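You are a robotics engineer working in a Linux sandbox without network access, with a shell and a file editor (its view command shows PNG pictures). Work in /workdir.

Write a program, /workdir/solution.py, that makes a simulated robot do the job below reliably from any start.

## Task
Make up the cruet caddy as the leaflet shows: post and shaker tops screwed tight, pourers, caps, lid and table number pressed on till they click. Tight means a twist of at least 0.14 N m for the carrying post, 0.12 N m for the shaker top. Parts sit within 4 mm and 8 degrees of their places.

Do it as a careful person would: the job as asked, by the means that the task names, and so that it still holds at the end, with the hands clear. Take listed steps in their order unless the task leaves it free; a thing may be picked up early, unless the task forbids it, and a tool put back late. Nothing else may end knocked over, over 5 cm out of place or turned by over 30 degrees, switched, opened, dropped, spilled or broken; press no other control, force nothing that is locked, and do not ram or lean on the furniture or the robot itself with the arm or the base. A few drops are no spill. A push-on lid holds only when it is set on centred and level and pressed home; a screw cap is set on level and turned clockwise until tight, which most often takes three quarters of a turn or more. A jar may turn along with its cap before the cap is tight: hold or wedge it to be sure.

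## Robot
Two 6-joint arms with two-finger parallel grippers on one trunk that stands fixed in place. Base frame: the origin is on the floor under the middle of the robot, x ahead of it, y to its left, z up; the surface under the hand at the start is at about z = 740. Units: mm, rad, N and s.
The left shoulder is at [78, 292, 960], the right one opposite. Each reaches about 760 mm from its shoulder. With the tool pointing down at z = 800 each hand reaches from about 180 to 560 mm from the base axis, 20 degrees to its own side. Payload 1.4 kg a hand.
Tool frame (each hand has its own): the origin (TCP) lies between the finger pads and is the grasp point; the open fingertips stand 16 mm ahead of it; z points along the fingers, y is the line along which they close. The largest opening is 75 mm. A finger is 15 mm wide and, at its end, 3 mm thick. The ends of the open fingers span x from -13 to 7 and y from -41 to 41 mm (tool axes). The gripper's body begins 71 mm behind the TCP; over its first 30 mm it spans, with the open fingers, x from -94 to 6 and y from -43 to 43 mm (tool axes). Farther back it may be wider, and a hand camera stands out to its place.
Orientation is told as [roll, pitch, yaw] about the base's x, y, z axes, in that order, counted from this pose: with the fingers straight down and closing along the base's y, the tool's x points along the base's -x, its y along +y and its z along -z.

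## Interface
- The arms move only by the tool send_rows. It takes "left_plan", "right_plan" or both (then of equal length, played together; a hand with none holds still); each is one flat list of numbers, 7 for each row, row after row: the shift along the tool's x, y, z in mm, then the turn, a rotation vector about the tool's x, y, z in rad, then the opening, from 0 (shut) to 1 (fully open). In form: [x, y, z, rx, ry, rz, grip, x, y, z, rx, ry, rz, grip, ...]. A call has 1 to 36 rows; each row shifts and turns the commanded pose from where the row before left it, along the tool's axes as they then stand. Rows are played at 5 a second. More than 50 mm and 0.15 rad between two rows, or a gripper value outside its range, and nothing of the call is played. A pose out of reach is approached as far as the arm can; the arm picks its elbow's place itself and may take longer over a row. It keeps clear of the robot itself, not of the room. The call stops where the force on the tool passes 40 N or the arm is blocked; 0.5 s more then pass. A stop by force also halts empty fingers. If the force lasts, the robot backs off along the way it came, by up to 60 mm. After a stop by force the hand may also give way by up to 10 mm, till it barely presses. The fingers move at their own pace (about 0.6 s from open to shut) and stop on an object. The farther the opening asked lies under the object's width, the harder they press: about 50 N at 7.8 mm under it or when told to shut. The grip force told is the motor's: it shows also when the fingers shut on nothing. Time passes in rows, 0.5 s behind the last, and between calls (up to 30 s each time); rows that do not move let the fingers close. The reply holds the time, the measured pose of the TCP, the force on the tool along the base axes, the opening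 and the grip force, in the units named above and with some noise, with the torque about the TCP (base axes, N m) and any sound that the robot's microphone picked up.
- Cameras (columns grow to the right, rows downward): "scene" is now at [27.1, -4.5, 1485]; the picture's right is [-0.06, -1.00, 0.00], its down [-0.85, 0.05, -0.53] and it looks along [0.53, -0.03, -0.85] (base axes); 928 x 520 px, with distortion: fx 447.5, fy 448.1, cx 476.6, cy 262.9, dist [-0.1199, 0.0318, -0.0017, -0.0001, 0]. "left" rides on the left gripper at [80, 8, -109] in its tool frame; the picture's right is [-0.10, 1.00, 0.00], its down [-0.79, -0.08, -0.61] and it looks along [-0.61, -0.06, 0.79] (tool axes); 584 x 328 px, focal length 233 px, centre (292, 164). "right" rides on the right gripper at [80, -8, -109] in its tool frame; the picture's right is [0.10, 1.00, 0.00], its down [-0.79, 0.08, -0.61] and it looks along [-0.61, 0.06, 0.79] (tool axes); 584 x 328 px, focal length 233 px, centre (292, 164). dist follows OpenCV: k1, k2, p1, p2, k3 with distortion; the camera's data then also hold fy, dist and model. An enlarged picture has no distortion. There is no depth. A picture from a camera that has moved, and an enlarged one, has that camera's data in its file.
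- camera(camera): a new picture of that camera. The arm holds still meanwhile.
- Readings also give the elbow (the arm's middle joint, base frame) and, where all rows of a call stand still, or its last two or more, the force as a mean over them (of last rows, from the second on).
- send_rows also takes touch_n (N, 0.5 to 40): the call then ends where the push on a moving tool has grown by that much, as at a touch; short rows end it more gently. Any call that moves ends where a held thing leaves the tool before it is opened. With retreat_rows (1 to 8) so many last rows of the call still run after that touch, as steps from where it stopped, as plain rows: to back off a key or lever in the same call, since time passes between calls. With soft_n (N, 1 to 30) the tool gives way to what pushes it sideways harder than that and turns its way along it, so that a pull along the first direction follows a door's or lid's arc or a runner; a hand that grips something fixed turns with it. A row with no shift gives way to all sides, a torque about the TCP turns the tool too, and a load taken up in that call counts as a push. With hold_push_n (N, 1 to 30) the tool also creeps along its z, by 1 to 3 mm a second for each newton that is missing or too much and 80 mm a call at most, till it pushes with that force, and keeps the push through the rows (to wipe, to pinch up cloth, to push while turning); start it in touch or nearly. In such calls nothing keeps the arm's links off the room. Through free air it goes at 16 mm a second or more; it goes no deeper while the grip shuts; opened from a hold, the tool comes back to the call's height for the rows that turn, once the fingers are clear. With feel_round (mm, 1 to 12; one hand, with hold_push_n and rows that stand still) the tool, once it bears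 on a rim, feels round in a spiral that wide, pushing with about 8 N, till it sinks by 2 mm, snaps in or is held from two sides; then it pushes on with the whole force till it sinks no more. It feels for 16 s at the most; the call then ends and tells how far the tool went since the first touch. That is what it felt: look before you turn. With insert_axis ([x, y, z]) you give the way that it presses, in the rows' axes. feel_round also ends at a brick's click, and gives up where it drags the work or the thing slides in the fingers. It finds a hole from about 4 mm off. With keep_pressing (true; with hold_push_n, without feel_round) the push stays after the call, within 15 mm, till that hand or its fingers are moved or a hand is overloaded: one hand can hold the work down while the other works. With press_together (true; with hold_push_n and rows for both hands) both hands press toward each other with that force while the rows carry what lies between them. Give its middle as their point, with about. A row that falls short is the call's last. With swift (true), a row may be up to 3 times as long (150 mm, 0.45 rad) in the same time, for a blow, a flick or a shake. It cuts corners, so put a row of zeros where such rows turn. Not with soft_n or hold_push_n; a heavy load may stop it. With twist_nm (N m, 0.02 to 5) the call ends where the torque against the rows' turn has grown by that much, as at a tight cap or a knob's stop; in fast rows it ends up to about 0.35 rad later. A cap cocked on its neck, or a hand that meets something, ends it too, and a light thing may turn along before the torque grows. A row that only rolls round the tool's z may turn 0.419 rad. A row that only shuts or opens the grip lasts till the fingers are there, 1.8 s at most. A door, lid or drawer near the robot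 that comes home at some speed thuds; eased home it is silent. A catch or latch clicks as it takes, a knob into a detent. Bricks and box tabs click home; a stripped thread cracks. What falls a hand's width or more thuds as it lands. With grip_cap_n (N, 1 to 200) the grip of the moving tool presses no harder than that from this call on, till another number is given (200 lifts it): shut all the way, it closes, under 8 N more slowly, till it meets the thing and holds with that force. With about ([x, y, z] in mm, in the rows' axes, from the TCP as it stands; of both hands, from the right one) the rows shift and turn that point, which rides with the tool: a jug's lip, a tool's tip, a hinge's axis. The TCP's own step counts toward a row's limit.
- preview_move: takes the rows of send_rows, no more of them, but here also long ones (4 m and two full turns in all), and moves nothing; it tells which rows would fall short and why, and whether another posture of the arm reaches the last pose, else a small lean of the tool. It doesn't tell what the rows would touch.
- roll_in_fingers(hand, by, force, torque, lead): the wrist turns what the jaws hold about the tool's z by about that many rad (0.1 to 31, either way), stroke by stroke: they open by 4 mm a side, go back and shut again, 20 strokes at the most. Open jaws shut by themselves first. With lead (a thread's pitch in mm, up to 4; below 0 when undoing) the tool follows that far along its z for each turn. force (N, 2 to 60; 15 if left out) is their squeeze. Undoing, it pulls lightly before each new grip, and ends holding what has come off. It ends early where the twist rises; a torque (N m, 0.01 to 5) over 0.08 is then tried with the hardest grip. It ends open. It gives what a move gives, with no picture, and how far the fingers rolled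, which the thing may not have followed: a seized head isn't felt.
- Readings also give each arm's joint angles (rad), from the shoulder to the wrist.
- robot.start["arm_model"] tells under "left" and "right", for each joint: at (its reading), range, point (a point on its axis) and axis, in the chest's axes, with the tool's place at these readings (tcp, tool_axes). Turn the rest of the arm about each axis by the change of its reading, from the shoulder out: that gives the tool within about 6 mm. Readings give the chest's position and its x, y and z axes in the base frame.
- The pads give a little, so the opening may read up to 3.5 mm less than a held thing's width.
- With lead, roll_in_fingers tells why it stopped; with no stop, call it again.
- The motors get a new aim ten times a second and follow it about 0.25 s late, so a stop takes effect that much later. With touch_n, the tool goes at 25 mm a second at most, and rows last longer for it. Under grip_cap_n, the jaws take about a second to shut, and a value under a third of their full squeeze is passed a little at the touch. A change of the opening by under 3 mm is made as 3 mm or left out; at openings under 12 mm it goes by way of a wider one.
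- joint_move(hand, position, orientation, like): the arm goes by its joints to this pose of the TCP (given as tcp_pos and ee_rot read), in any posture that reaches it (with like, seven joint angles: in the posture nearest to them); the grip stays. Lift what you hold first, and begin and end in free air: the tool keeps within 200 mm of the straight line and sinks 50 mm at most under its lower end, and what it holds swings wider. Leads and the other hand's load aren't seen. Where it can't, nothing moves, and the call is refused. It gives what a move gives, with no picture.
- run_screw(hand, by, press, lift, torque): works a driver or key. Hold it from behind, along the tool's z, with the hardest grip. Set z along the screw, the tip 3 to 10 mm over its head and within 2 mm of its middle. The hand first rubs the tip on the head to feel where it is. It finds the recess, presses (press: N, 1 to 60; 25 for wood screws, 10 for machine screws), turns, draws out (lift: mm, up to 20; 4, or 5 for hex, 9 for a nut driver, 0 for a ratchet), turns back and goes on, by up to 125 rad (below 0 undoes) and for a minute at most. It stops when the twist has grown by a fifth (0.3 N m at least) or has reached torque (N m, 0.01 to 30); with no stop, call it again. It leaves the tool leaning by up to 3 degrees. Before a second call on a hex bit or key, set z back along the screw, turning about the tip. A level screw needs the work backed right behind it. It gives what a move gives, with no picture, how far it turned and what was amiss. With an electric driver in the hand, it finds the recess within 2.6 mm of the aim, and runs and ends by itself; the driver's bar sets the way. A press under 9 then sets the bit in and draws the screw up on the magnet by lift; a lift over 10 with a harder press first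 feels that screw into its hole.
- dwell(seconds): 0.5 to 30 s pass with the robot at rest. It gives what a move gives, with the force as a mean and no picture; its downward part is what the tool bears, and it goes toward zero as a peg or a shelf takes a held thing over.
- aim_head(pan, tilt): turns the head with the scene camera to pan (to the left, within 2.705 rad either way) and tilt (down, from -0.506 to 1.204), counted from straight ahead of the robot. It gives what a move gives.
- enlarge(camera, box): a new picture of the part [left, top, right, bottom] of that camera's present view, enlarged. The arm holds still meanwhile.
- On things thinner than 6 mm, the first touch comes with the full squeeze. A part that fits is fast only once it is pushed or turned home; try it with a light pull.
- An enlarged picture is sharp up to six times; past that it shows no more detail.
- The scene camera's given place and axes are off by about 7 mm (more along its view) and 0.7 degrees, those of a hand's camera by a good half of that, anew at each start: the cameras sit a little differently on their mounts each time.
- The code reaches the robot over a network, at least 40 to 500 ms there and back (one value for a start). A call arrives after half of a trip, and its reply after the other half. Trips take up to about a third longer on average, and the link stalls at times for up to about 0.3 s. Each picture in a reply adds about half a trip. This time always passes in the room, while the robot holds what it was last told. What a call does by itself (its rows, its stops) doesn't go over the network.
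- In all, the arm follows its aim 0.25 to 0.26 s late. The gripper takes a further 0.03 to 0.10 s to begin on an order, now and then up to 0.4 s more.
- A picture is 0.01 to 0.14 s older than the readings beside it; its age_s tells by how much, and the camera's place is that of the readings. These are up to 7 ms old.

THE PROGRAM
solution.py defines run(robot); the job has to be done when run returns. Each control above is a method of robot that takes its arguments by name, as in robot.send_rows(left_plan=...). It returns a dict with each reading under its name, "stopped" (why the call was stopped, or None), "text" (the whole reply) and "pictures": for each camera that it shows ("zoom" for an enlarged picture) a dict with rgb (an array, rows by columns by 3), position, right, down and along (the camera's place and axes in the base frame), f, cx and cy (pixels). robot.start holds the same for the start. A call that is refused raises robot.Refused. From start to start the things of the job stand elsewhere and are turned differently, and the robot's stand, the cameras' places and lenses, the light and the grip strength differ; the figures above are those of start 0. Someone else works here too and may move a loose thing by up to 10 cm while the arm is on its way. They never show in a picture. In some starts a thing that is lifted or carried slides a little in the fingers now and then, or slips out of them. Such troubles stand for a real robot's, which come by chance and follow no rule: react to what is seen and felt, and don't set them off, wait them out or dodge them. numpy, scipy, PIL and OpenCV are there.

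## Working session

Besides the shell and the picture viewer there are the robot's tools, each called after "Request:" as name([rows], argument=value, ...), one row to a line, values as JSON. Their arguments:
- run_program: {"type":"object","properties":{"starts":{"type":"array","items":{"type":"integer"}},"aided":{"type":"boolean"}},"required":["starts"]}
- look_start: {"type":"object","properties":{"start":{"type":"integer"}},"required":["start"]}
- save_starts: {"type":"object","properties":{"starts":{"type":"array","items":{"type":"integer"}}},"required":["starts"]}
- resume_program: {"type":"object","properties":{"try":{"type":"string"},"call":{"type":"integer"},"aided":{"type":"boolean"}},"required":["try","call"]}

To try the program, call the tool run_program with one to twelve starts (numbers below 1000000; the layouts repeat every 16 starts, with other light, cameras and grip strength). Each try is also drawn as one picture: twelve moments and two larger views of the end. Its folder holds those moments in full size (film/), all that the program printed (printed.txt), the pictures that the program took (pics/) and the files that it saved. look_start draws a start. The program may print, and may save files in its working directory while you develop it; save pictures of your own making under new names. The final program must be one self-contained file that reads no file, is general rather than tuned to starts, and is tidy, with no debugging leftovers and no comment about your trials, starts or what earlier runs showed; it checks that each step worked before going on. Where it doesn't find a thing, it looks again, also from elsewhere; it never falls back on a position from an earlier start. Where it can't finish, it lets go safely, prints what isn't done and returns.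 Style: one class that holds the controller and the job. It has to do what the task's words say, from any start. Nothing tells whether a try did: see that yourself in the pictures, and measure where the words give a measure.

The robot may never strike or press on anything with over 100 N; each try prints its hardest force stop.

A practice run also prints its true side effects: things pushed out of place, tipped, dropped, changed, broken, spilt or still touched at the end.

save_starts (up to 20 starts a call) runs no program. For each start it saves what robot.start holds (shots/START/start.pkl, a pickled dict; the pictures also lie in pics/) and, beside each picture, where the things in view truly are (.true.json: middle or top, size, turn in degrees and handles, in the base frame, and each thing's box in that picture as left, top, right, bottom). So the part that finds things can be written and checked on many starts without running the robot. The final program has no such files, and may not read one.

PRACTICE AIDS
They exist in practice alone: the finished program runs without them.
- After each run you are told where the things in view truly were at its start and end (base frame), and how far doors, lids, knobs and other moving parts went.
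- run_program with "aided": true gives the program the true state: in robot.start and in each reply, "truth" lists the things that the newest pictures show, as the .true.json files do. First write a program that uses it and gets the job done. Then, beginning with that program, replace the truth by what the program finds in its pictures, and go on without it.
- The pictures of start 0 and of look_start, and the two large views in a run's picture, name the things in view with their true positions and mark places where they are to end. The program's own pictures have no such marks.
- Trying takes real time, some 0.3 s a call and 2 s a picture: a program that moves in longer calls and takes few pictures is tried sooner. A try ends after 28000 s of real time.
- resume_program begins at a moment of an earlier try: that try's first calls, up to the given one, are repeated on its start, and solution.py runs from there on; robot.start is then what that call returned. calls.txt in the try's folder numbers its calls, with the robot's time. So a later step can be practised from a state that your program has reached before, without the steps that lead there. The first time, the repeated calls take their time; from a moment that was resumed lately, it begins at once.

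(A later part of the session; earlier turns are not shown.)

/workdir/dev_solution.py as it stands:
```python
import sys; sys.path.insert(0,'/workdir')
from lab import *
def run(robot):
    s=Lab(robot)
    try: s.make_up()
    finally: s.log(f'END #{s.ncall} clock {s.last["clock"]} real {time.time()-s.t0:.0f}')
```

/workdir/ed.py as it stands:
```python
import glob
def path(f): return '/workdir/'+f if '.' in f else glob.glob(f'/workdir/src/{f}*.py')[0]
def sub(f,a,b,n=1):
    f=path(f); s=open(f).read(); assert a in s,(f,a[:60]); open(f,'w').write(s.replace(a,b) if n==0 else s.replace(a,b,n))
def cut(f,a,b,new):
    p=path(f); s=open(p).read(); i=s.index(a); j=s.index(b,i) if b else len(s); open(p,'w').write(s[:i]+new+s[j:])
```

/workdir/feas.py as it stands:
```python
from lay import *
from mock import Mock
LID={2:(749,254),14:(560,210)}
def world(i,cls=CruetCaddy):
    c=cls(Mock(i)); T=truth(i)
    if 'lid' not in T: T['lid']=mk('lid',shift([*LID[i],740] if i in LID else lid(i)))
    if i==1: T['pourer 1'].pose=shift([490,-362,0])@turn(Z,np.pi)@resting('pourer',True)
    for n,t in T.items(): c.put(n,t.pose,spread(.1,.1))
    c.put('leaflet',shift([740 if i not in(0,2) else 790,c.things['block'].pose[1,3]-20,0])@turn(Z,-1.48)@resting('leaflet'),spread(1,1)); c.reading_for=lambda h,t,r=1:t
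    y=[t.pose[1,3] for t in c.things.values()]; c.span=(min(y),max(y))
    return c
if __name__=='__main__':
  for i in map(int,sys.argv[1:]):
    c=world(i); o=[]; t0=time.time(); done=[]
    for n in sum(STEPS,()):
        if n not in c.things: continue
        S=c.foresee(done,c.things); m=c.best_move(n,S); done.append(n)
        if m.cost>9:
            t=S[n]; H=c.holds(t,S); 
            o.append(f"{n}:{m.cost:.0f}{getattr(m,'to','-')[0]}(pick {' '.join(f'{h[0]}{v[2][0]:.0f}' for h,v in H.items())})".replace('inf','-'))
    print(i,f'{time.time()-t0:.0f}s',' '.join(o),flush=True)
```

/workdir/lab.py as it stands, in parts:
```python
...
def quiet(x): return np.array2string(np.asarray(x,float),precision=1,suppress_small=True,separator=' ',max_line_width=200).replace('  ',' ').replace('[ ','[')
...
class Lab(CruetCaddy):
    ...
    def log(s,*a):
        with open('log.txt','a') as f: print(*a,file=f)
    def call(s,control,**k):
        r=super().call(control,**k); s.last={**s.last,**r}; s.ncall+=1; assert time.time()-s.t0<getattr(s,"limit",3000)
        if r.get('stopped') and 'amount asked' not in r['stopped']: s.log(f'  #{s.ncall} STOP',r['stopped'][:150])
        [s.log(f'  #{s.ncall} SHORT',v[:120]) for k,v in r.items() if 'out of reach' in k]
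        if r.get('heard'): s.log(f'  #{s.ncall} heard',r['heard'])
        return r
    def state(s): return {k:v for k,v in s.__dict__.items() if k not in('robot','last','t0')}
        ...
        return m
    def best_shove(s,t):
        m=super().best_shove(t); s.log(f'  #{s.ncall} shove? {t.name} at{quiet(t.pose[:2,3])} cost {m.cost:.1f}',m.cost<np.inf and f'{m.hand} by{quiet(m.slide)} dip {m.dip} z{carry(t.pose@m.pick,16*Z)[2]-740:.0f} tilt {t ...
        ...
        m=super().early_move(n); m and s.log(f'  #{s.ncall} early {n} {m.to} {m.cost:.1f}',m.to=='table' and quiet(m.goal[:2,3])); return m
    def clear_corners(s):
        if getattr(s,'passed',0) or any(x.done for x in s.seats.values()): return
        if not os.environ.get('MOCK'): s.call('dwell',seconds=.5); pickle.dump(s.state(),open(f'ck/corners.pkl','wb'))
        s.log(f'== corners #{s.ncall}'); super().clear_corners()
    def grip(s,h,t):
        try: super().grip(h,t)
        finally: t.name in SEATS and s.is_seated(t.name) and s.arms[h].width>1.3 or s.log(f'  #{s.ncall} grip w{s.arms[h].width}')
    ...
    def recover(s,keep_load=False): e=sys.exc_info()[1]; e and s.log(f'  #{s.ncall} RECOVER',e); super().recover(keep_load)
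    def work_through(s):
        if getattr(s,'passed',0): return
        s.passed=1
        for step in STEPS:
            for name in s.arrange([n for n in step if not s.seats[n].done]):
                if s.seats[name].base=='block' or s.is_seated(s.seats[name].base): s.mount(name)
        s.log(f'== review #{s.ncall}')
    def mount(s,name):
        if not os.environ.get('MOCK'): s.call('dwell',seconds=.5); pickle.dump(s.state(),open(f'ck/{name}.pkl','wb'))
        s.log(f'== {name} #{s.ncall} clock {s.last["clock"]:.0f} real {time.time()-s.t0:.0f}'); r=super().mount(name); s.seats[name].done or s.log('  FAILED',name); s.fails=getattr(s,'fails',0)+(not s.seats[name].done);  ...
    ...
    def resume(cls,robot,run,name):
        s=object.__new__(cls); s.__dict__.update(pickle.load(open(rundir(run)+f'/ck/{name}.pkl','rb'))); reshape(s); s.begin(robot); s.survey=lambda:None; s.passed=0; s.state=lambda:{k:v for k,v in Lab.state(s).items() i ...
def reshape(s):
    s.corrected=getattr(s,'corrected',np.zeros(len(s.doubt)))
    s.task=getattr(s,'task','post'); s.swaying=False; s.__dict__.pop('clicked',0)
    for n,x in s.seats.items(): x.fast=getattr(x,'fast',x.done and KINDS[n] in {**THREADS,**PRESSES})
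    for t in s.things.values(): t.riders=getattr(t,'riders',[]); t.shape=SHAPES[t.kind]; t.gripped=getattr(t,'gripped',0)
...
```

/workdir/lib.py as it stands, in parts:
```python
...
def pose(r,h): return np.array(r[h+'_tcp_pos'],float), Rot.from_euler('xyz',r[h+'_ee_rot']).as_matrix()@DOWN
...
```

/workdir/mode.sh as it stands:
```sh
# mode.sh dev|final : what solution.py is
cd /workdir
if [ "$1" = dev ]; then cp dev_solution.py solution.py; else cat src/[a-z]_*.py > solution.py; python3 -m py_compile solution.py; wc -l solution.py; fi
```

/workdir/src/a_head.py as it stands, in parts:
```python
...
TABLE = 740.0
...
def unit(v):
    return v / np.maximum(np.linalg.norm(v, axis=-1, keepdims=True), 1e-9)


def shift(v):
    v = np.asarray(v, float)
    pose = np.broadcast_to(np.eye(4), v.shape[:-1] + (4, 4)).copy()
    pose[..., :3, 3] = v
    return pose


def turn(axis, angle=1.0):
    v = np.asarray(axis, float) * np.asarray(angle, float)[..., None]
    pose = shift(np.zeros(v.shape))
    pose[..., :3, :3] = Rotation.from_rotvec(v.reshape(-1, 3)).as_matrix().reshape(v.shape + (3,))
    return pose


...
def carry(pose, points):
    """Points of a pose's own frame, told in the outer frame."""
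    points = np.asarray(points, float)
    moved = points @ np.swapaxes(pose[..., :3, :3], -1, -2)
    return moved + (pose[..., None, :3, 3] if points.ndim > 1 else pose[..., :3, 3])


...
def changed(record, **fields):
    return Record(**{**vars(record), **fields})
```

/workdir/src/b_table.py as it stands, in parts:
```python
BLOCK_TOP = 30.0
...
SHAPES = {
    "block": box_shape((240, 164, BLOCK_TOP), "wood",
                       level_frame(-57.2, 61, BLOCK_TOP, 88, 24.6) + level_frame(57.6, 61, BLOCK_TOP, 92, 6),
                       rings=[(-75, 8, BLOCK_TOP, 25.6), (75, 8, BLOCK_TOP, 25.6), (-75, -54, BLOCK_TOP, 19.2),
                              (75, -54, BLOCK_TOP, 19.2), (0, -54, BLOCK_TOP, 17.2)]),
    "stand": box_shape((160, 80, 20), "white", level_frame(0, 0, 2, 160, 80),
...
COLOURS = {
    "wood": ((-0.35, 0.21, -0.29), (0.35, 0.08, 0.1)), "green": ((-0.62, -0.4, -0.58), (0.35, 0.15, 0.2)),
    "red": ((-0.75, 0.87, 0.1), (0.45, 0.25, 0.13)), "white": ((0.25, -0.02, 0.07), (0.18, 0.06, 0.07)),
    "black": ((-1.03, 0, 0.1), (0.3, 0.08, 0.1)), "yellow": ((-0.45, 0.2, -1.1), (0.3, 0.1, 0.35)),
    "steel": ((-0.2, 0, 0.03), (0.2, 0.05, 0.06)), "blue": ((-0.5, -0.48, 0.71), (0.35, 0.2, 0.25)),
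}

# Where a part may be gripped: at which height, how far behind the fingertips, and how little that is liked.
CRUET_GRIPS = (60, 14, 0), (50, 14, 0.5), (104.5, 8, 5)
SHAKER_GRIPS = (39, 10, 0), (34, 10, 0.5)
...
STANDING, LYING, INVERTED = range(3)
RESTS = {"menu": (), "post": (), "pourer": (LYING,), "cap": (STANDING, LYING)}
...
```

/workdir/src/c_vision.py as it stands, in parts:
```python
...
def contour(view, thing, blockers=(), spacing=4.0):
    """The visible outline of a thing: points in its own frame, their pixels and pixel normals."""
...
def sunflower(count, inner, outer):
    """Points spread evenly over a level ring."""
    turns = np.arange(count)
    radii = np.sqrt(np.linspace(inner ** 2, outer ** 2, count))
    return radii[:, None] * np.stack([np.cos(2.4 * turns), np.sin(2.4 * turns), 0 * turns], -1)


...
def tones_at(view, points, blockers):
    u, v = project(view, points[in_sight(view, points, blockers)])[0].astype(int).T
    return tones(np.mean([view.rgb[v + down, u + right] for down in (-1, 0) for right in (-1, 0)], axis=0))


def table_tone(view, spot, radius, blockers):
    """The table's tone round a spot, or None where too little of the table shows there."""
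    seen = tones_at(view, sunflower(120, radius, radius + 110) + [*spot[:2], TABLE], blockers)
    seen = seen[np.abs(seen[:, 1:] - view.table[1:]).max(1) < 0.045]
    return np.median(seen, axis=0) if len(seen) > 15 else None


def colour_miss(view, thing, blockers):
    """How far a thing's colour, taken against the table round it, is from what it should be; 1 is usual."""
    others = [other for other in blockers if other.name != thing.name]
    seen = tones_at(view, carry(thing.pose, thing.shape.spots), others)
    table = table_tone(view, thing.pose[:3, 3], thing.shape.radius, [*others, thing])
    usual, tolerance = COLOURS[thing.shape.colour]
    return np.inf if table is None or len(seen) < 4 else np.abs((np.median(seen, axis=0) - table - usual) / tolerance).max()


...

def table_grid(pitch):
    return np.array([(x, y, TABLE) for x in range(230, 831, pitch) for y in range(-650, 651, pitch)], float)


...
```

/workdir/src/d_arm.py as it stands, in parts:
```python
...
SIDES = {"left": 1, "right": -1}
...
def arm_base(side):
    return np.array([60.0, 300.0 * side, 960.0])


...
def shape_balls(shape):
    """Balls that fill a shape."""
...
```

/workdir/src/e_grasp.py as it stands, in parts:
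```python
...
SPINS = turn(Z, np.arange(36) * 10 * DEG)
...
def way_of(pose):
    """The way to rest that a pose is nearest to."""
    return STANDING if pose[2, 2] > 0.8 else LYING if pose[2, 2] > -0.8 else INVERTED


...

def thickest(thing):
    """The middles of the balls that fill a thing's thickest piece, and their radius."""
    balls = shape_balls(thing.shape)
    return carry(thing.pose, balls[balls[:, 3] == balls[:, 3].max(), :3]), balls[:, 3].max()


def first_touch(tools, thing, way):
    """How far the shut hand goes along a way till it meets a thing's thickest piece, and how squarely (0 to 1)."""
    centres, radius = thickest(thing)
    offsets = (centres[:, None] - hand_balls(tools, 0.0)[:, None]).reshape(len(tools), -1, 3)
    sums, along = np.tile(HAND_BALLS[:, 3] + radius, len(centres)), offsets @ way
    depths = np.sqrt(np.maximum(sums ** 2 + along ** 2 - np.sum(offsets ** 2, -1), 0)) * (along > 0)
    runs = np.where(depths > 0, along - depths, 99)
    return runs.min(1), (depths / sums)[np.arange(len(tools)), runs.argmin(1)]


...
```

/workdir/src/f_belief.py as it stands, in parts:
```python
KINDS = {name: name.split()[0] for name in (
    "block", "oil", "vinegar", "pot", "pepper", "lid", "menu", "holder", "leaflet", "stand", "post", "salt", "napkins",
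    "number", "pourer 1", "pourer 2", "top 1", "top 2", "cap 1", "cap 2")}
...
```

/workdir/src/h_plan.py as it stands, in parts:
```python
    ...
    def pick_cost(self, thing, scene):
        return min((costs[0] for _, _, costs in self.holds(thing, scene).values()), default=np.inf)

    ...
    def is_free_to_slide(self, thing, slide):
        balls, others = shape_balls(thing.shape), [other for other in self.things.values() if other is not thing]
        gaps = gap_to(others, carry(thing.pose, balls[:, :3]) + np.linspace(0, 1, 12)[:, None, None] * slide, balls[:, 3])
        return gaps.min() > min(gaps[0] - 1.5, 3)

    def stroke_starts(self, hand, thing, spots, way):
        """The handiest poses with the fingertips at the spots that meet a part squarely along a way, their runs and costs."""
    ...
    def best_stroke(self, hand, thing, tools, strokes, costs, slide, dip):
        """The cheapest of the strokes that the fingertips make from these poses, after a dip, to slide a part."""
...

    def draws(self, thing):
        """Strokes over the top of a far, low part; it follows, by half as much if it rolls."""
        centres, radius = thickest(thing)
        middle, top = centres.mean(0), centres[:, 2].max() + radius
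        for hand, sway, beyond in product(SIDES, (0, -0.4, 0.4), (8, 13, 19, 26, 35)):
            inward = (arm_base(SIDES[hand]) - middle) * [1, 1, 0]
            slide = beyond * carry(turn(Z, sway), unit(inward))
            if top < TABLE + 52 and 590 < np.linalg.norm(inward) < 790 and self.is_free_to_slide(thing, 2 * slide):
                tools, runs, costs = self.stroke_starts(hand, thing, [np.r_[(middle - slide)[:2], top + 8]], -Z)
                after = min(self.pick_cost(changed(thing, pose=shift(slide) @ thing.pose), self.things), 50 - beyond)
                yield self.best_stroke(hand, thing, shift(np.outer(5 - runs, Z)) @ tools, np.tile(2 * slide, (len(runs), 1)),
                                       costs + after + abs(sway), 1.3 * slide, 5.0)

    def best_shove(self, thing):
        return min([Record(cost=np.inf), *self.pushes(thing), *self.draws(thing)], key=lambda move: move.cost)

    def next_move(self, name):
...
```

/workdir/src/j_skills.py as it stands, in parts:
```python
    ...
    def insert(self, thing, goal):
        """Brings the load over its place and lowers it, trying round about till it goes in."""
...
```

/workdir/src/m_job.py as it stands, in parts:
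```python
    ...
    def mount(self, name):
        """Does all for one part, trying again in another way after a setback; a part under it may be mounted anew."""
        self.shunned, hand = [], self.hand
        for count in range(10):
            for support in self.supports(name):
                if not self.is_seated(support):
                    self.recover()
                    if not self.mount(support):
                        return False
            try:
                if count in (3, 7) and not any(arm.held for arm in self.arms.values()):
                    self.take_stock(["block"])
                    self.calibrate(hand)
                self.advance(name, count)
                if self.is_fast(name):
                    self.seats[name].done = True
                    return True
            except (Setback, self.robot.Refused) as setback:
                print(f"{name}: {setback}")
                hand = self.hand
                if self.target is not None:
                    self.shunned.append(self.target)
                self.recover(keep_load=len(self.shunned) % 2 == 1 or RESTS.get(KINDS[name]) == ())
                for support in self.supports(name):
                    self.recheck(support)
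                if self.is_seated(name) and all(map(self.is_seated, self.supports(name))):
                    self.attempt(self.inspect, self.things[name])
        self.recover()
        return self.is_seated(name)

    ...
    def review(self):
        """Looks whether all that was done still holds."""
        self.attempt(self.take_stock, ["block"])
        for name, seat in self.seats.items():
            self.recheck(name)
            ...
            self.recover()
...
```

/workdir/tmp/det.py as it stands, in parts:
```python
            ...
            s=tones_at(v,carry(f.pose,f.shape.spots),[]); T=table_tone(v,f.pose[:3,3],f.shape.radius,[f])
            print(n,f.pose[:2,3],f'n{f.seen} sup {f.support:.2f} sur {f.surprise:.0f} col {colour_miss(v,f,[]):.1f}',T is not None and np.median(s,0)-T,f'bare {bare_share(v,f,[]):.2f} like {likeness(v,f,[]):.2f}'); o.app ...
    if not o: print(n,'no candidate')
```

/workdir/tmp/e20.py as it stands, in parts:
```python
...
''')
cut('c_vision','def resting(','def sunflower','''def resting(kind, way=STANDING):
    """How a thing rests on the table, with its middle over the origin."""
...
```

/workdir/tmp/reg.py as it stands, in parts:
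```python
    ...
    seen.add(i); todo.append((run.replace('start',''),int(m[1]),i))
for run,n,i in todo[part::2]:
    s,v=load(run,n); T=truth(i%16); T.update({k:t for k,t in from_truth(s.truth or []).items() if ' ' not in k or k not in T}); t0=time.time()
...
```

```bash
cd /workdir && cat > tmp/e64.py <<'EOF'
from ed import *
cut('c_vision','def colour_miss','def table_grid','''def ground_round(view, thing, blockers):
    """How much of the ground round a thing, or before the leaflet, is bare table, and how bright its darker side is."""
    if thing.kind == "leaflet":
        middles = carry(thing.pose, np.outer(np.linspace(-190, 190, 8), X)) - 14 * unit(thing.pose[:3, 1] * [1, 1, 0])
    else:
        middles = carry(thing.pose, thing.shape.middle) + SPINS[::4, :3, 0] * (thing.shape.radius + 10)
    patches = [tones_at(view, [*middle[:2], TABLE] + sunflower(16, 0, 9), [*blockers, thing]) for middle in middles]
    misses = np.array([np.median(patch, axis=0) - view.table for patch in patches if len(patch) > 5]).reshape(-1, 3)
    misses[:, 2] -= SHADE_TINT * np.minimum(misses[:, 0], 0)
    bare = np.all(np.abs(misses) < (0.9, 0.04, 0.04), 1)
    return (bare.mean(), view.table[0] + np.quantile(misses[bare, 0], 0.25)) if bare.any() else (float(not len(bare)), np.inf)


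def colour_miss(view, thing, blockers, darker):
    """How far a thing's colour, taken against the table or a deep shadow beside it, is from its own; 1 is usual."""
    others = [other for other in blockers if other.name != thing.name]
    seen = tones_at(view, carry(thing.pose, thing.shape.spots), others)
    table = table_tone(view, thing.pose[:3, 3], thing.shape.radius, [*others, thing])
    if table is None or len(seen) < 4:
        return np.inf
    usual, tolerance = COLOURS[thing.shape.colour]
    miss = np.median(seen, axis=0) - table - usual
    miss[0] += np.clip(-miss[0], 0, max(table[0] - darker - 0.25, 0))
    return np.abs(miss / tolerance).max()


def likeness(view, found, blockers):
    """How well a fit stands for a thing on the table: by its edges, its colour and what is round it."""
    shown = found.seen / len(contour(changed(view, centre=view.centre + 5000, size=view.size + 10000), found)[0])
    on_block = carry(found.pose, found.shape.rim)[:, 2].min() > TABLE + BLOCK_TOP / 2
    bare, darker = (0.6, np.inf) if on_block else ground_round(view, found, blockers)
    colour = np.clip(colour_miss(view, found, blockers, darker) - 0.8, 0, 5)
    colour *= 0.03 if found.kind in ("pourer", "leaflet") else 0.15
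    return found.support - 0.003 * found.surprise - 0.3 * max(0.7 - shown, 0) - colour - 0.5 * max(0.7 - bare, 0)


''')
sub('b_table','''(0.35, 0.2, 0.25)),
}
''','''(0.35, 0.2, 0.25)),
}
# How much blueness the table loses with its brightness in a shadow.
SHADE_TINT = 0.07
''')
# retries alternate between keeping and setting down the load
sub('m_job','''        self.shunned, hand = [], self.hand
''','''        self.shunned, hand, keep_load = [], self.hand, False
''')
sub('m_job','''                hand = self.hand
''','''                hand, keep_load = self.hand, not keep_load
''')
sub('m_job','self.recover(keep_load=len(self.shunned) % 2 == 1 or RESTS.get(KINDS[name]) == ())','self.recover(keep_load or RESTS.get(KINDS[name]) == ())')
cut('h_plan','    def draws','    def best_shove','''    def draws(self, thing):
        """Strokes over the top of a far, low part, from its near side too if it stands; it follows, less so if it rolls."""
        centres, radius = thickest(thing)
        middle, top = centres.mean(0), centres[:, 2].max() + radius
        beyonds = (8, 13, 19, 26, 35) + (0, -7) * (way_of(thing.pose) != LYING)
        for hand, sway, beyond in product(SIDES, (0, -0.4, 0.4), beyonds):
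            inward = (arm_base(SIDES[hand]) - middle) * [1, 1, 0]
            way = carry(turn(Z, sway), unit(inward))
            slide = max(beyond, 8) * way
            if top < TABLE + 52 and 590 < np.linalg.norm(inward) < 790 and self.is_free_to_slide(thing, 2 * slide):
                tools, runs, costs = self.stroke_starts(hand, thing, [np.r_[(middle - beyond * way)[:2], top + 8]], -Z)
                after = min(self.pick_cost(changed(thing, pose=shift(slide) @ thing.pose), self.things), 50 - beyond)
                yield self.best_stroke(hand, thing, shift(np.outer(5 - runs, Z)) @ tools, np.tile(2 * slide, (len(runs), 1)),
                                       costs + after + abs(sway), 1.3 * slide, 5.0)

''')
EOF
python3 -c "import sys; sys.path.insert(0,'/workdir'); exec(open('tmp/e64.py').read())"; sed -i 's/colour_miss(v,f,\[\])/colour_miss(v,f,[],ground_round(v,f,[])[1])/; s/bare_share(v,f,\[\])/ground_round(v,f,[])[0]/' tmp/det.py; ./py tmp/det.py; ./py tmp/far.py | head -5; ./py -c "
from dev import *
for k in ('top','lid','number','cap','pot'): print(k,shape_balls(SHAPES[k]))"
```

```text
18 [218.24 330.56] n214 sup 0.85 sur 3 col 1.3 [-0.42 -0.01  0.03] bare 0.78 like 0.77
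431 [218.22 330.33] n147 sup 0.84 sur 2 col 0.9 [-0.36 -0.01  0.02] bare 0.78 like 0.81
940 [218.05 330.1 ] n148 sup 0.81 sur 3 col 1.1 [-0.42  0.    0.02] bare 0.78 like 0.76
1155 [206.64 328.85] n167 sup 0.85 sur 19 col 2.0 [-0.21  0.   -0.01] bare 1.00 like 0.61
1203 [204.91 335.11] n82 sup 0.75 sur 0 col 0.5 [-0.32 -0.01  0.03] bare 1.00 like 0.75
1203 [205.04 334.01] n82 sup 0.74 sur 3 col 0.5 [-0.33 -0.01  0.03] bare 1.00 like 0.73
1235 [207.16 329.36] n186 sup 0.82 sur 4 col 0.3 [-0.02 -0.01  0.05] bare 1.00 like 0.81
1272 [209.07 330.33] n121 sup 0.83 sur 3 col 0.4 [-0.15 -0.01  0.04] bare 0.86 like 0.82
1272 [208.83 330.45] n114 sup 0.83 sur 8 col 0.4 [-0.15 -0.01  0.04] bare 0.86 like 0.80
1350 [207.48 329.54] n118 sup 0.83 sur 3 col 0.3 [-0.07 -0.01  0.05] bare 1.00 like 0.82
1417 [213.4  342.84] n88 sup 0.57 sur 1 col 0.1 [ 0.05 -0.02  0.07] bare 0.83 like 0.56
1417 [213.09 325.7 ] n119 sup 0.84 sur 4 col 1.1 [-0.59 -0.    0.02] bare 0.86 like 0.77
1468 [209.88 330.81] n117 sup 0.81 sur 2 col 0.1 [ 0.06 -0.01  0.06] bare 1.00 like 0.81
1468 [209.85 330.57] n119 sup 0.78 sur 13 col 0.1 [ 0.06 -0.01  0.06] bare 1.00 like 0.75
top 690:6/6 700:12/7 710:inf/9 720:inf/11 730:inf/26 740:inf/43 750:inf/54 760:inf/64 770:inf/79 780:inf/inf 790:inf/inf
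lid 690:4/6 700:13/7 710:inf/8 720:inf/11 730:inf/34 740:inf/47 750:inf/59 760:inf/68 770:inf/93 780:inf/inf 790:inf/inf
number 690:5/6 700:13/7 710:inf/9 720:inf/11 730:inf/33 740:inf/45 750:inf/56 760:inf/66 770:inf/91 780:inf/inf 790:inf/inf
cap 690:12/9 700:20/11 710:inf/14 720:inf/23 730:inf/38 740:inf/48 750:inf/64 760:inf/inf 770:inf/inf 780:inf/inf 790:inf/inf
pourer 690:7/7 700:12/8 710:30/9 720:inf/12 730:inf/22 740:inf/37 750:inf/48 760:inf/67 770:inf/inf 780:inf/inf 790:inf/inf
top [[ 0.    0.    6.1  17.45]
 [ 0.    0.    6.1  17.45]
 [ 0.    0.   14.05 17.45]]
lid [[ 0.   0.  12.8 16. ]
 [ 0.   0.  12.8 16. ]
 [ 0.   0.  12.8 16. ]
 [ 0.   0.  27.3 15.1]]
number [[ 0.   0.  10.8 16.1]
 [ 0.   0.  10.8 16.1]]
cap [[0.   0.   7.75 7.15]
 [0.   0.   8.85 7.15]]
pot [[ 0.    0.   18.6  16.  ]
 [ 0.    0.   22.07 16.  ]
 [ 0.    0.   25.53 16.  ]
 [ 0.    0.   29.   16.  ]
 [ 0.    0.   49.5  13.  ]
 [ 0.    0.   61.   10.  ]
 [ 0.    0.   61.   10.  ]]
```

```bash
cd /workdir && cat > tmp/e65.py <<'EOF'
from ed import *
cut('e_grasp','def thickest','def first_touch','''def thickest(thing):
    """The middles of the balls that fill a thing's thickest piece, and their radius; of a low standing part, up to its top."""
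    balls = shape_balls(thing.shape)
    centres, radius = carry(thing.pose, balls[balls[:, 3] == balls[:, 3].max(), :3]), balls[:, 3].max()
    if thing.shape.height < 35 and way_of(thing.pose) != LYING:
        centres[:, 2] = TABLE + thing.shape.height - radius
    return centres, radius


''')
sub('h_plan','''        middle, top = centres.mean(0), centres[:, 2].max() + radius
''','''        middle, top = centres.mean(0), carry(thing.pose, thing.shape.rim)[:, 2].max()
''')
cut('lab.py','    def clear_corners(s):','    def grip(s','''    def clear_corners(s):
        if getattr(s,'once',0) and any(x.done for x in s.seats.values()): return
        if not os.environ.get('MOCK') and not os.path.exists('ck/corners.pkl'): s.call('dwell',seconds=.5); pickle.dump(s.state(),open(f'ck/corners.pkl','wb'))
        s.log(f'== corners #{s.ncall}'); super().clear_corners()
''')
cut('lab.py','    def work_through(s):','    def mount(s','''    def review(s): s.log(f'== review #{s.ncall}'); super().review()
''')
sub('lab.py','s.passed=0; s.state=','s.once=1; s.state=')
sub('lab.py','getattr(s,"limit",3000)','getattr(s,"limit",3600)')
EOF
python3 -c "import sys; sys.path.insert(0,'/workdir'); exec(open('tmp/e65.py').read())"; ./py tmp/far.py | head -7; cat tmp/reg/a?.txt; cat res.sh tmp/mm.sh
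```

```text
top 690:6/6 700:12/7 710:inf/10 720:inf/13 730:inf/35 740:inf/47 750:inf/58 760:inf/69 770:inf/inf 780:inf/inf 790:inf/inf
lid 690:4/6 700:13/7 710:inf/8 720:inf/11 730:inf/30 740:inf/45 750:inf/56 760:inf/66 770:inf/82 780:inf/inf 790:inf/inf
number 690:5/6 700:13/7 710:inf/9 720:inf/12 730:inf/34 740:inf/46 750:inf/58 760:inf/68 770:inf/94 780:inf/inf 790:inf/inf
cap 690:12/9 700:20/11 710:inf/14 720:inf/23 730:inf/38 740:inf/48 750:inf/64 760:inf/inf 770:inf/inf 780:inf/inf 790:inf/inf
pourer 690:7/7 700:12/8 710:30/9 720:inf/12 730:inf/22 740:inf/37 750:inf/48 760:inf/67 770:inf/inf 780:inf/inf 790:inf/inf
salt 690:3/inf 700:3/inf 710:4/inf 720:18/inf 730:inf/inf 740:inf/inf 750:inf/inf 760:inf/inf 770:inf/inf 780:inf/inf 790:inf/inf
pot 690:3/inf 700:3/inf 710:5/inf 720:18/inf 730:inf/inf 740:inf/inf 750:inf/inf 760:inf/inf 770:inf/inf 780:inf/inf 790:inf/inf
052_88 missing ['cap 2']  []
052_82 missing ['cap 2']  []
052_80 missing []  []
052_62 missing []  []
051_76 missing []  []
051_73 missing ['salt'] WRONG ['oil@[542.4 625.5]', 'vinegar@[559.4 433.9]', 'pot@[344.9 590. ]', 'top 2@[469.9 475.1]']
051_69 missing []  []
051_64 missing []  []
052_87 missing ['top 2', 'cap 2']  []
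052_81 missing []  []
052_63 missing []  []
052_54 missing []  []
051_75 missing []  []
051_71 missing ['top 2', 'cap 2']  []
051_66 missing ['cap 2']  []
048_61 missing []  []
# res.sh RUN_START 'part' 'part,part' : solution.py resumes at that part's checkpoint and mounts the listed parts (all if empty)
cat > /workdir/solution.py <<EOT
import sys; sys.path.insert(0,'/workdir')
from lab import *
def run(robot):
    s=Lab.resume(robot,'$1','$2')
    try:
        if '$3':
            for n in '$3'.split(','): s.mount(n)
            s.recover()
        else: s.make_up()
    finally: s.log(f'END #{s.ncall} clock {s.last["clock"]} real {time.time()-s.t0:.0f}')
EOT
grep "^== $2 " /workdir/runs/${1%_*}_start${1#*_}/log.txt
cd /workdir; sed -i "s#mock_start0'#mock_start0'#" tmp/m.py
run(){ for i in "$@"; do mkdir -p tmp/mk$i; sed "s#tmp/mock_start0#tmp/mk$i#g" tmp/m.py > tmp/mk$i/m.py; ./py tmp/mk$i/m.py $i 2>&1 | uniq | tail -3 | cut -c1-200 > tmp/mk$i/out; done; }
A=(); B=(); k=0; for i in "$@"; do if ((k%2)); then B+=($i); else A+=($i); fi; k=$((k+1)); done
run "${A[@]}" & run "${B[@]}"; wait
for i in "$@"; do cat tmp/mk$i/out | grep -v 'made up'; grep -h 'arc ' tmp/mk$i/log$i.txt | awk '{printf "%s %s/%s; ", $3,$4,$6}'; grep -c 'stop \[.*from' tmp/mk$i/log$i.txt; grep -h RECOVER tmp/mk$i/log$i.txt | grep -v None | cut -d' ' -f5- | uniq | head -3; done
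```

```bash
cd /workdir && kill -- -$(cat /tmp/bash_jobs.1000/e3fbeed68d90/pid); sed -i 's/todo\[part::2\]/todo[:18][part::2]/' tmp/reg.py; rm -rf runs/063_start10[0-4]/pics; bash mode.sh dev; (nohup nice -n 19 sh -c './py tmp/reg.py tmp/reg/b0.txt 0; ./py tmp/reg.py tmp/reg/b1.txt 1' > tmp/reg/err.txt 2>&1 &); sleep 5; cat tmp/reg/err.txt
```

```text
(no output)
```

Request:
run_program(starts=[103,106,107,108,109,110,111], aided=true)

```text
start 103: the program ran to its end; ended at 2152 s after 1607 calls; force stops 0; side effects: none; picture: runs/064_start103/film.png
truly, at the start (base frame, mm): cruet caddy block middle [465.0, -190.0, 761.0], turned -90.0 degrees; ceramic oil cruet middle [340.0, -141.0, 796.0], turned -4.0 degrees; ceramic vinegar cruet middle [598.0, 36.0, 796.0], turned 100.0 degrees; salt shaker middle [529.0, 188.0, 771.0], turned 113.0 degrees; pepper shaker middle [494.0, 72.0, 771.0], turned -25.0 degrees; toothpick pot middle [600.0, -146.0, 774.0], turned -113.0 degrees; napkin pack middle [315.0, -398.0, 782.0], turned 60.0 degrees; tapas menu middle [583.0, -395.0, 806.0], turned -78.0 degrees; carrying post middle [457.0, -527.0, 818.0], turned -86.0 degrees; table number middle [299.0, -593.0, 752.0], turned 36.0 degrees; steel pourer middle [277.0, -496.0, 751.0], turned 50.0 degrees; pourer cap middle [507.0, -584.0, 747.0], turned -51.0 degrees; steel pourer middle [464.0, -662.0, 751.0], turned -13.0 degrees; pourer cap middle [611.0, -214.0, 747.0], turned -100.0 degrees; shaker top middle [264.0, -117.0, 749.0], turned -23.0 degrees; shaker top middle [679.0, 50.0, 749.0], turned -13.0 degrees
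truly, at the end (base frame, mm): cruet caddy block middle [467.0, -189.0, 761.0], turned -90.0 degrees; ceramic oil cruet middle [476.0, -113.0, 808.0], turned 44.0 degrees; ceramic vinegar cruet middle [476.0, -263.0, 808.0], turned 107.0 degrees; salt shaker middle [413.0, -113.0, 783.0], turned 89.0 degrees; pepper shaker middle [413.0, -263.0, 783.0], turned -80.0 degrees; toothpick pot middle [414.0, -189.0, 786.0], turned -169.0 degrees; napkin pack middle [529.0, -133.0, 794.0], turned 90.0 degrees; tapas menu middle [528.0, -246.0, 814.0], turned 90.0 degrees; carrying post middle [475.0, -189.0, 844.0], turned -40.0 degrees; table number middle [475.0, -189.0, 919.0], turned 106.0 degrees; steel pourer middle [476.0, -113.0, 878.0], turned -156.0 degrees; pourer cap middle [475.0, -113.0, 902.0], turned -146.0 degrees; steel pourer middle [476.0, -263.0, 878.0], turned 159.0 degrees; pourer cap middle [476.0, -263.0, 901.0], turned -96.0 degrees; shaker top middle [413.0, -263.0, 811.0], turned -15.0 degrees; shaker top middle [413.0, -113.0, 811.0], turned -69.0 degrees
The caddy is made up.

start 106: the program ran to its end; ended at 2684 s after 2258 calls; force stops 0; side effects: none; picture: runs/064_start106/film.png
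truly, at the start (base frame, mm): cruet caddy block middle [556.0, 156.0, 761.0], turned -86.0 degrees; ceramic oil cruet middle [343.0, 206.0, 796.0], turned 112.0 degrees; ceramic vinegar cruet middle [501.0, 407.0, 796.0], turned 120.0 degrees; salt shaker middle [386.0, 386.0, 771.0], turned -127.0 degrees; pepper shaker middle [459.0, 607.0, 771.0], turned 117.0 degrees; toothpick pot middle [505.0, 509.0, 774.0], turned -149.0 degrees; napkin pack middle [431.0, -140.0, 782.0], turned 40.0 degrees; tapas menu middle [594.0, -45.0, 806.0], turned -81.0 degrees; carrying post middle [567.0, -256.0, 818.0], turned -87.0 degrees; table number middle [292.0, -214.0, 752.0], turned 79.0 degrees; steel pourer middle [477.0, -63.0, 751.0], turned -178.0 degrees; pourer cap middle [714.0, -316.0, 747.0], turned 24.0 degrees; steel pourer middle [670.0, -96.0, 751.0], turned -174.0 degrees; pourer cap middle [412.0, 108.0, 747.0], turned -27.0 degrees; shaker top middle [365.0, 483.0, 749.0], turned -166.0 degrees; shaker top middle [620.0, 352.0, 749.0], turned 90.0 degrees
truly, at the end (base frame, mm): cruet caddy block middle [527.0, 138.0, 761.0], turned -97.0 degrees; ceramic oil cruet middle [545.0, 211.0, 808.0], turned 152.0 degrees; ceramic vinegar cruet middle [526.0, 63.0, 808.0], turned -125.0 degrees; salt shaker middle [484.0, 221.0, 783.0], turned -69.0 degrees; pepper shaker middle [464.0, 71.0, 783.0], turned -164.0 degrees; toothpick pot middle [474.0, 144.0, 786.0], turned 168.0 degrees; napkin pack middle [595.0, 186.0, 794.0], turned 83.0 degrees; tapas menu middle [580.0, 72.0, 814.0], turned -98.0 degrees; carrying post middle [535.0, 137.0, 844.0], turned -47.0 degrees; table number middle [535.0, 137.0, 919.0], turned 123.0 degrees; steel pourer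 middle [545.0, 211.0, 878.0], turned 148.0 degrees; pourer cap middle [526.0, 63.0, 901.0], turned -130.0 degrees; steel pourer middle [526.0, 63.0, 878.0], turned 139.0 degrees; pourer cap middle [545.0, 211.0, 902.0], turned -171.0 degrees; shaker top middle [484.0, 221.0, 811.0], turned -33.0 degrees; shaker top middle [464.0, 71.0, 811.0], turned 57.0 degrees
napkins: no hand can bring the napkins to its place
napkins: no hand can bring the napkins to its place
napkins: no hand can bring the napkins to its place
napkins: no free approach for the left arm
pourer 1: the pourer 1 is not where it was
pourer 2: the pourer 2 does not go in
The caddy is made up.

start 107: the program ran to its end; ended at 2925 s after 1706 calls; force stops 0; side effects: none; picture: runs/064_start107/film.png
truly, at the start (base frame, mm): cruet caddy block middle [450.0, 56.0, 761.0], turned -19.0 degrees; ceramic oil cruet middle [636.0, 137.0, 796.0], turned -8.0 degrees; ceramic vinegar cruet middle [638.0, 33.0, 796.0], turned -3.0 degrees; salt shaker middle [485.0, 250.0, 771.0], turned -77.0 degrees; pepper shaker middle [553.0, 493.0, 771.0], turned -117.0 degrees; toothpick pot middle [672.0, 288.0, 774.0], turned -39.0 degrees; napkin pack middle [437.0, -154.0, 782.0], turned 133.0 degrees; tapas menu middle [610.0, -142.0, 806.0], turned -111.0 degrees; carrying post middle [587.0, -391.0, 818.0], turned -91.0 degrees; table number middle [493.0, -411.0, 752.0], turned -90.0 degrees; steel pourer middle [322.0, -386.0, 751.0], turned -164.0 degrees; pourer cap middle [665.0, -59.0, 747.0], turned 13.0 degrees; steel pourer middle [321.0, -250.0, 751.0], turned -152.0 degrees; pourer cap middle [681.0, -215.0, 747.0], turned -42.0 degrees; shaker top middle [549.0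, 351.0, 749.0], turned 163.0 degrees; shaker top middle [359.0, 360.0, 749.0], turned 122.0 degrees
truly, at the end (base frame, mm): cruet caddy block middle [449.0, 57.0, 761.0], turned -19.0 degrees; ceramic oil cruet middle [382.0, 89.0, 808.0], turned 51.0 degrees; ceramic vinegar cruet middle [524.0, 41.0, 808.0], turned 60.0 degrees; salt shaker middle [360.0, 33.0, 783.0], turned -75.0 degrees; pepper shaker middle [502.0, -20.0, 783.0], turned -59.0 degrees; toothpick pot middle [433.0, 6.0, 786.0], turned -6.0 degrees; napkin pack middle [416.0, 132.0, 794.0], turned 161.0 degrees; tapas menu middle [525.0, 96.0, 814.0], turned 161.0 degrees; carrying post middle [452.0, 65.0, 844.0], turned -37.0 degrees; table number middle [452.0, 65.0, 919.0], turned -39.0 degrees; steel pourer middle [382.0, 89.0, 878.0], turned -159.0 degrees; pourer cap middle [382.0, 89.0, 901.0], turned -144.0 degrees; steel pourer middle [524.0, 41.0, 878.0], turned -117.0 degrees; pourer cap middle [524.0, 41.0, 902.0], turned -123.0 degrees; shaker top middle [502.0, -20.0, 811.0], turned 107.0 degrees; shaker top middle [360.0, 33.0, 811.0], turned 64.0 degrees
The caddy is made up.

start 108: the program ran to its end; ended at 2157 s after 1487 calls; force stops 0; side effects: none; picture: runs/064_start108/film.png
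truly, at the start (base frame, mm): cruet caddy block middle [386.0, -91.0, 761.0], turned 110.0 degrees; ceramic oil cruet middle [437.0, 281.0, 796.0], turned -160.0 degrees; ceramic vinegar cruet middle [347.0, 216.0, 796.0], turned -118.0 degrees; salt shaker middle [583.0, 170.0, 771.0], turned -165.0 degrees; pepper shaker middle [547.0, 321.0, 771.0], turned 32.0 degrees; toothpick pot middle [623.0, 111.0, 774.0], turned -173.0 degrees; napkin pack middle [266.0, -444.0, 782.0], turned 156.0 degrees; tapas menu middle [592.0, -224.0, 806.0], turned -100.0 degrees; carrying post middle [504.0, -434.0, 818.0], turned -80.0 degrees; table number middle [271.0, -333.0, 752.0], turned 89.0 degrees; steel pourer middle [641.0, -25.0, 751.0], turned -123.0 degrees; pourer cap middle [681.0, -340.0, 747.0], turned -144.0 degrees; steel pourer middle [632.0, -100.0, 751.0], turned -132.0 degrees; pourer cap middle [636.0, -313.0, 747.0], turned 56.0 degrees; shaker top middle [469.0, 116.0, 749.0], turned -147.0 degrees; shaker top middle [440.0, 461.0, 749.0], turned -58.0 degrees
truly, at the end (base frame, mm): cruet caddy block middle [384.0, -94.0, 761.0], turned 109.0 degrees; ceramic oil cruet middle [401.0, -166.0, 808.0], turned 34.0 degrees; ceramic vinegar cruet middle [353.0, -26.0, 808.0], turned -148.0 degrees; salt shaker middle [458.0, -146.0, 783.0], turned 117.0 degrees; pepper shaker middle [409.0, -5.0, 783.0], turned 29.0 degrees; toothpick pot middle [434.0, -77.0, 786.0], turned 99.0 degrees; napkin pack middle [345.0, -166.0, 794.0], turned 109.0 degrees; tapas menu middle [311.0, -59.0, 815.0], turned 109.0 degrees; carrying post middle [376.0, -96.0, 844.0], turned -31.0 degrees; table number middle [376.0, -96.0, 919.0], turned -64.0 degrees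; steel pourer middle [353.0, -26.0, 878.0], turned 138.0 degrees; pourer cap middle [401.0, -166.0, 901.0], turned -81.0 degrees; steel pourer middle [401.0, -166.0, 878.0], turned -84.0 degrees; pourer cap middle [353.0, -26.0, 901.0], turned 111.0 degrees; shaker top middle [458.0, -146.0, 811.0], turned -159.0 degrees; shaker top middle [409.0, -5.0, 811.0], turned -158.0 degrees
The caddy is made up.

start 109: the program ran to its end; ended at 2116 s after 1715 calls; force stops 0; side effects: none; picture: runs/064_start109/film.png
truly, at the start (base frame, mm): cruet caddy block middle [457.0, 2.0, 761.0], turned -91.0 degrees; ceramic oil cruet middle [469.0, 219.0, 796.0], turned 48.0 degrees; ceramic vinegar cruet middle [436.0, 357.0, 796.0], turned -2.0 degrees; salt shaker middle [575.0, 189.0, 771.0], turned -126.0 degrees; pepper shaker middle [668.0, 274.0, 771.0], turned 9.0 degrees; toothpick pot middle [315.0, 425.0, 774.0], turned 174.0 degrees; napkin pack middle [641.0, 6.0, 782.0], turned -106.0 degrees; tapas menu middle [597.0, -193.0, 806.0], turned -77.0 degrees; carrying post middle [476.0, -403.0, 818.0], turned -82.0 degrees; table number middle [369.0, -315.0, 752.0], turned 142.0 degrees; steel pourer middle [355.0, -196.0, 751.0], turned -34.0 degrees; pourer cap middle [446.0, -192.0, 747.0], turned 126.0 degrees; steel pourer middle [645.0, -87.0, 751.0], turned -73.0 degrees; pourer cap middle [558.0, -277.0, 747.0], turned 165.0 degrees; shaker top middle [306.0, -47.0, 749.0], turned -66.0 degrees; shaker top middle [582.0, 76.0, 749.0], turned -169.0 degrees
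truly, at the end (base frame, mm): cruet caddy block middle [447.0, -18.0, 761.0], turned -93.0 degrees; ceramic oil cruet middle [460.0, 56.0, 808.0], turned 33.0 degrees; ceramic vinegar cruet middle [452.0, -92.0, 808.0], turned 98.0 degrees; salt shaker middle [396.0, 60.0, 783.0], turned -153.0 degrees; pepper shaker middle [389.0, -90.0, 783.0], turned -66.0 degrees; toothpick pot middle [394.0, -16.0, 786.0], turned 8.0 degrees; napkin pack middle [511.0, 36.0, 794.0], turned 88.0 degrees; tapas menu middle [506.0, -77.0, 814.0], turned 87.0 degrees; carrying post middle [455.0, -19.0, 844.0], turned -22.0 degrees; table number middle [455.0, -19.0, 919.0], turned 177.0 degrees; steel pourer middle [460.0, 56.0, 878.0], turned -158.0 degrees; pourer cap middle [460.0, 56.0, 901.0], turned 157.0 degrees; steel pourer middle [452.0, -92.0, 878.0], turned -25.0 degrees; pourer cap middle [452.0, -92.0, 901.0], turned -82.0 degrees; shaker top middle [389.0, -90.0, 811.0], turned -68.0 degrees; shaker top middle [396.0, 60.0, 811.0], turned -144.0 degrees
pourer 2: the fingers missed the pourer 2
pepper: the pepper is not where it was
The caddy is made up.

start 110: the program crashed; ended at 3193 s after 1818 calls; force stops 0; side effects: cruet top1 is still touched; picture: runs/064_start110/film.png
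truly, at the start (base frame, mm): cruet caddy block middle [533.0, 73.0, 761.0], turned 3.0 degrees; ceramic oil cruet middle [326.0, 470.0, 796.0], turned 156.0 degrees; ceramic vinegar cruet middle [476.0, 310.0, 796.0], turned 171.0 degrees; salt shaker middle [469.0, 406.0, 771.0], turned -10.0 degrees; pepper shaker middle [577.0, 401.0, 771.0], turned -2.0 degrees; toothpick pot middle [441.0, 204.0, 774.0], turned 145.0 degrees; napkin pack middle [620.0, -221.0, 782.0], turned 75.0 degrees; tapas menu middle [517.0, -192.0, 806.0], turned -120.0 degrees; carrying post middle [512.0, -401.0, 818.0], turned -85.0 degrees; table number middle [286.0, -210.0, 752.0], turned -48.0 degrees; steel pourer middle [359.0, -275.0, 751.0], turned 4.0 degrees; pourer cap middle [508.0, -64.0, 747.0], turned 58.0 degrees; steel pourer middle [433.0, -64.0, 751.0], turned 102.0 degrees; pourer cap middle [327.0, -74.0, 747.0], turned -145.0 degrees; shaker top middle [303.0, 101.0, 749.0], turned 68.0 degrees; shaker top middle [361.0, -23.0, 749.0], turned 124.0 degrees
truly, at the end (base frame, mm): cruet caddy block middle [534.0, 76.0, 761.0], turned 4.0 degrees; ceramic oil cruet middle [459.0, 78.0, 808.0], turned 111.0 degrees; ceramic vinegar cruet middle [609.0, 90.0, 808.0], turned 105.0 degrees; salt shaker middle [462.0, 17.0, 783.0], turned -73.0 degrees; pepper shaker middle [613.0, 30.0, 783.0], turned 107.0 degrees; toothpick pot middle [535.0, 18.0, 788.0], turned -29.0 degrees; napkin pack middle [473.0, 134.0, 794.0], turned 4.0 degrees; tapas menu middle [589.0, 141.0, 814.0], turned -177.0 degrees; carrying post middle [533.0, 84.0, 844.0], turned -37.0 degrees; table number middle [533.0, 84.0, 919.0], turned -3.0 degrees; steel pourer middle [609.0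, 90.0, 878.0], turned -115.0 degrees; pourer cap middle [609.0, 90.0, 901.0], turned -108.0 degrees; steel pourer middle [459.0, 78.0, 878.0], turned 92.0 degrees; pourer cap middle [459.0, 78.0, 901.0], turned 151.0 degrees; shaker top middle [462.0, 17.0, 811.0], turned -33.0 degrees; shaker top middle [613.0, 30.0, 811.0], turned -144.0 degrees
Traceback (most recent call last):
  File "solution.py", line 5, in run
    try: s.make_up()
         ~~~~~~~~~^^
  File "src", line 2717, in make_up
  File "src", line 2698, in work_through
  File "/workdir/lab.py", line 89, in mount
    s.log(f'== {name} #{s.ncall} clock {s.last["clock"]:.0f} real {time.time()-s.t0:.0f}'); r=super().mount(name); s.seats[name].done or s.log('  FAILED',name); s.fails=getattr(s,'fails',0)+(not s.seats[name].done); assert s.fails<3; return r
                                                                                              ~~~~~~~~~~~~~^^^^^^
  File "src", line 2656, in mount
  File "src", line 2638, in advance
  File "src", line 2407, in screw
  File "src", line 2393, in stroke
  File "/workdir/lab.py", line 75, in twist
    r=super().twist(t,arc,force,torque,pace); s.log(f'  #{s.ncall} twist {torque} f{np.linalg.norm(force):.0f} to {np.degrees(s.seats[t.name].turned):.0f}','TIGHT'*r,f'M{s.last[arc.hand+"_torque"][2]} F{s.last[arc.hand+"_force"]}'); return r
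  File "src", line 2368, in twist
  File "/workdir/lab.py", line 71, in bear
    r=super().bear(h,rest,point,force); s.peak=max(getattr(s,'peak',0),r[h+'_force'][2]); return r
  File "src", line 1433, in bear
  File "src", line 1345, in play
  File "/workdir/lab.py", line 14, in call
    r=super().call(control,**k); s.last={**s.last,**r}; s.ncall+=1; assert time.time()-s.t0<getattr(s,"limit",3600)
                                                                           ^^^^^^^^^^^^^^^^^^^^^^^^^^^^^^^^^^^^^^^^
AssertionError

start 111: the program ran to its end; ended at 3061 s after 1753 calls; force stops 0; side effects: none; picture: runs/064_start111/film.png
truly, at the start (base frame, mm): cruet caddy block middle [493.0, 105.0, 761.0], turned -85.0 degrees; ceramic oil cruet middle [651.0, 467.0, 796.0], turned -77.0 degrees; ceramic vinegar cruet middle [607.0, 333.0, 796.0], turned -168.0 degrees; salt shaker middle [636.0, 107.0, 771.0], turned -111.0 degrees; pepper shaker middle [325.0, 280.0, 771.0], turned -3.0 degrees; toothpick pot middle [457.0, 495.0, 774.0], turned 93.0 degrees; napkin pack middle [406.0, -270.0, 782.0], turned 82.0 degrees; tapas menu middle [637.0, -16.0, 806.0], turned -95.0 degrees; carrying post middle [520.0, -327.0, 818.0], turned -96.0 degrees; table number middle [518.0, -90.0, 752.0], turned 9.0 degrees; steel pourer middle [223.0, -113.0, 751.0], turned -33.0 degrees; pourer cap middle [416.0, -113.0, 747.0], turned 63.0 degrees; steel pourer middle [419.0, -351.0, 751.0], turned 171.0 degrees; pourer cap middle [359.0, -4.0, 747.0], turned -54.0 degrees; shaker top middle [284.0, 459.0, 749.0], turned 38.0 degrees; shaker top middle [395.0, 344.0, 749.0], turned 156.0 degrees
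truly, at the end (base frame, mm): cruet caddy block middle [494.0, 105.0, 761.0], turned -85.0 degrees; ceramic oil cruet middle [497.0, 180.0, 808.0], turned -117.0 degrees; ceramic vinegar cruet middle [507.0, 31.0, 808.0], turned -67.0 degrees; salt shaker middle [435.0, 176.0, 783.0], turned -64.0 degrees; pepper shaker middle [446.0, 26.0, 783.0], turned -141.0 degrees; toothpick pot middle [439.0, 100.0, 786.0], turned -106.0 degrees; napkin pack middle [550.0, 167.0, 794.0], turned 95.0 degrees; tapas menu middle [559.0, 54.0, 814.0], turned -86.0 degrees; carrying post middle [502.0, 106.0, 844.0], turned -60.0 degrees; table number middle [502.0, 106.0, 919.0], turned 24.0 degrees; steel pourer middle [497.0, 180.0, 878.0], turned -145.0 degrees; pourer cap middle [497.0, 180.0, 901.0], turned -159.0 degrees; steel pourer middle [507.0, 31.0, 878.0], turned -78.0 degrees; pourer cap middle [507.0, 31.0, 901.0], turned -146.0 degrees; shaker top middle [446.0, 26.0, 811.0], turned -153.0 degrees; shaker top middle [435.0, 176.0, 811.0], turned 81.0 degrees
the left arm did not get where it was going
cap 2: the cap 2 is not where it was
The caddy is made up.
```

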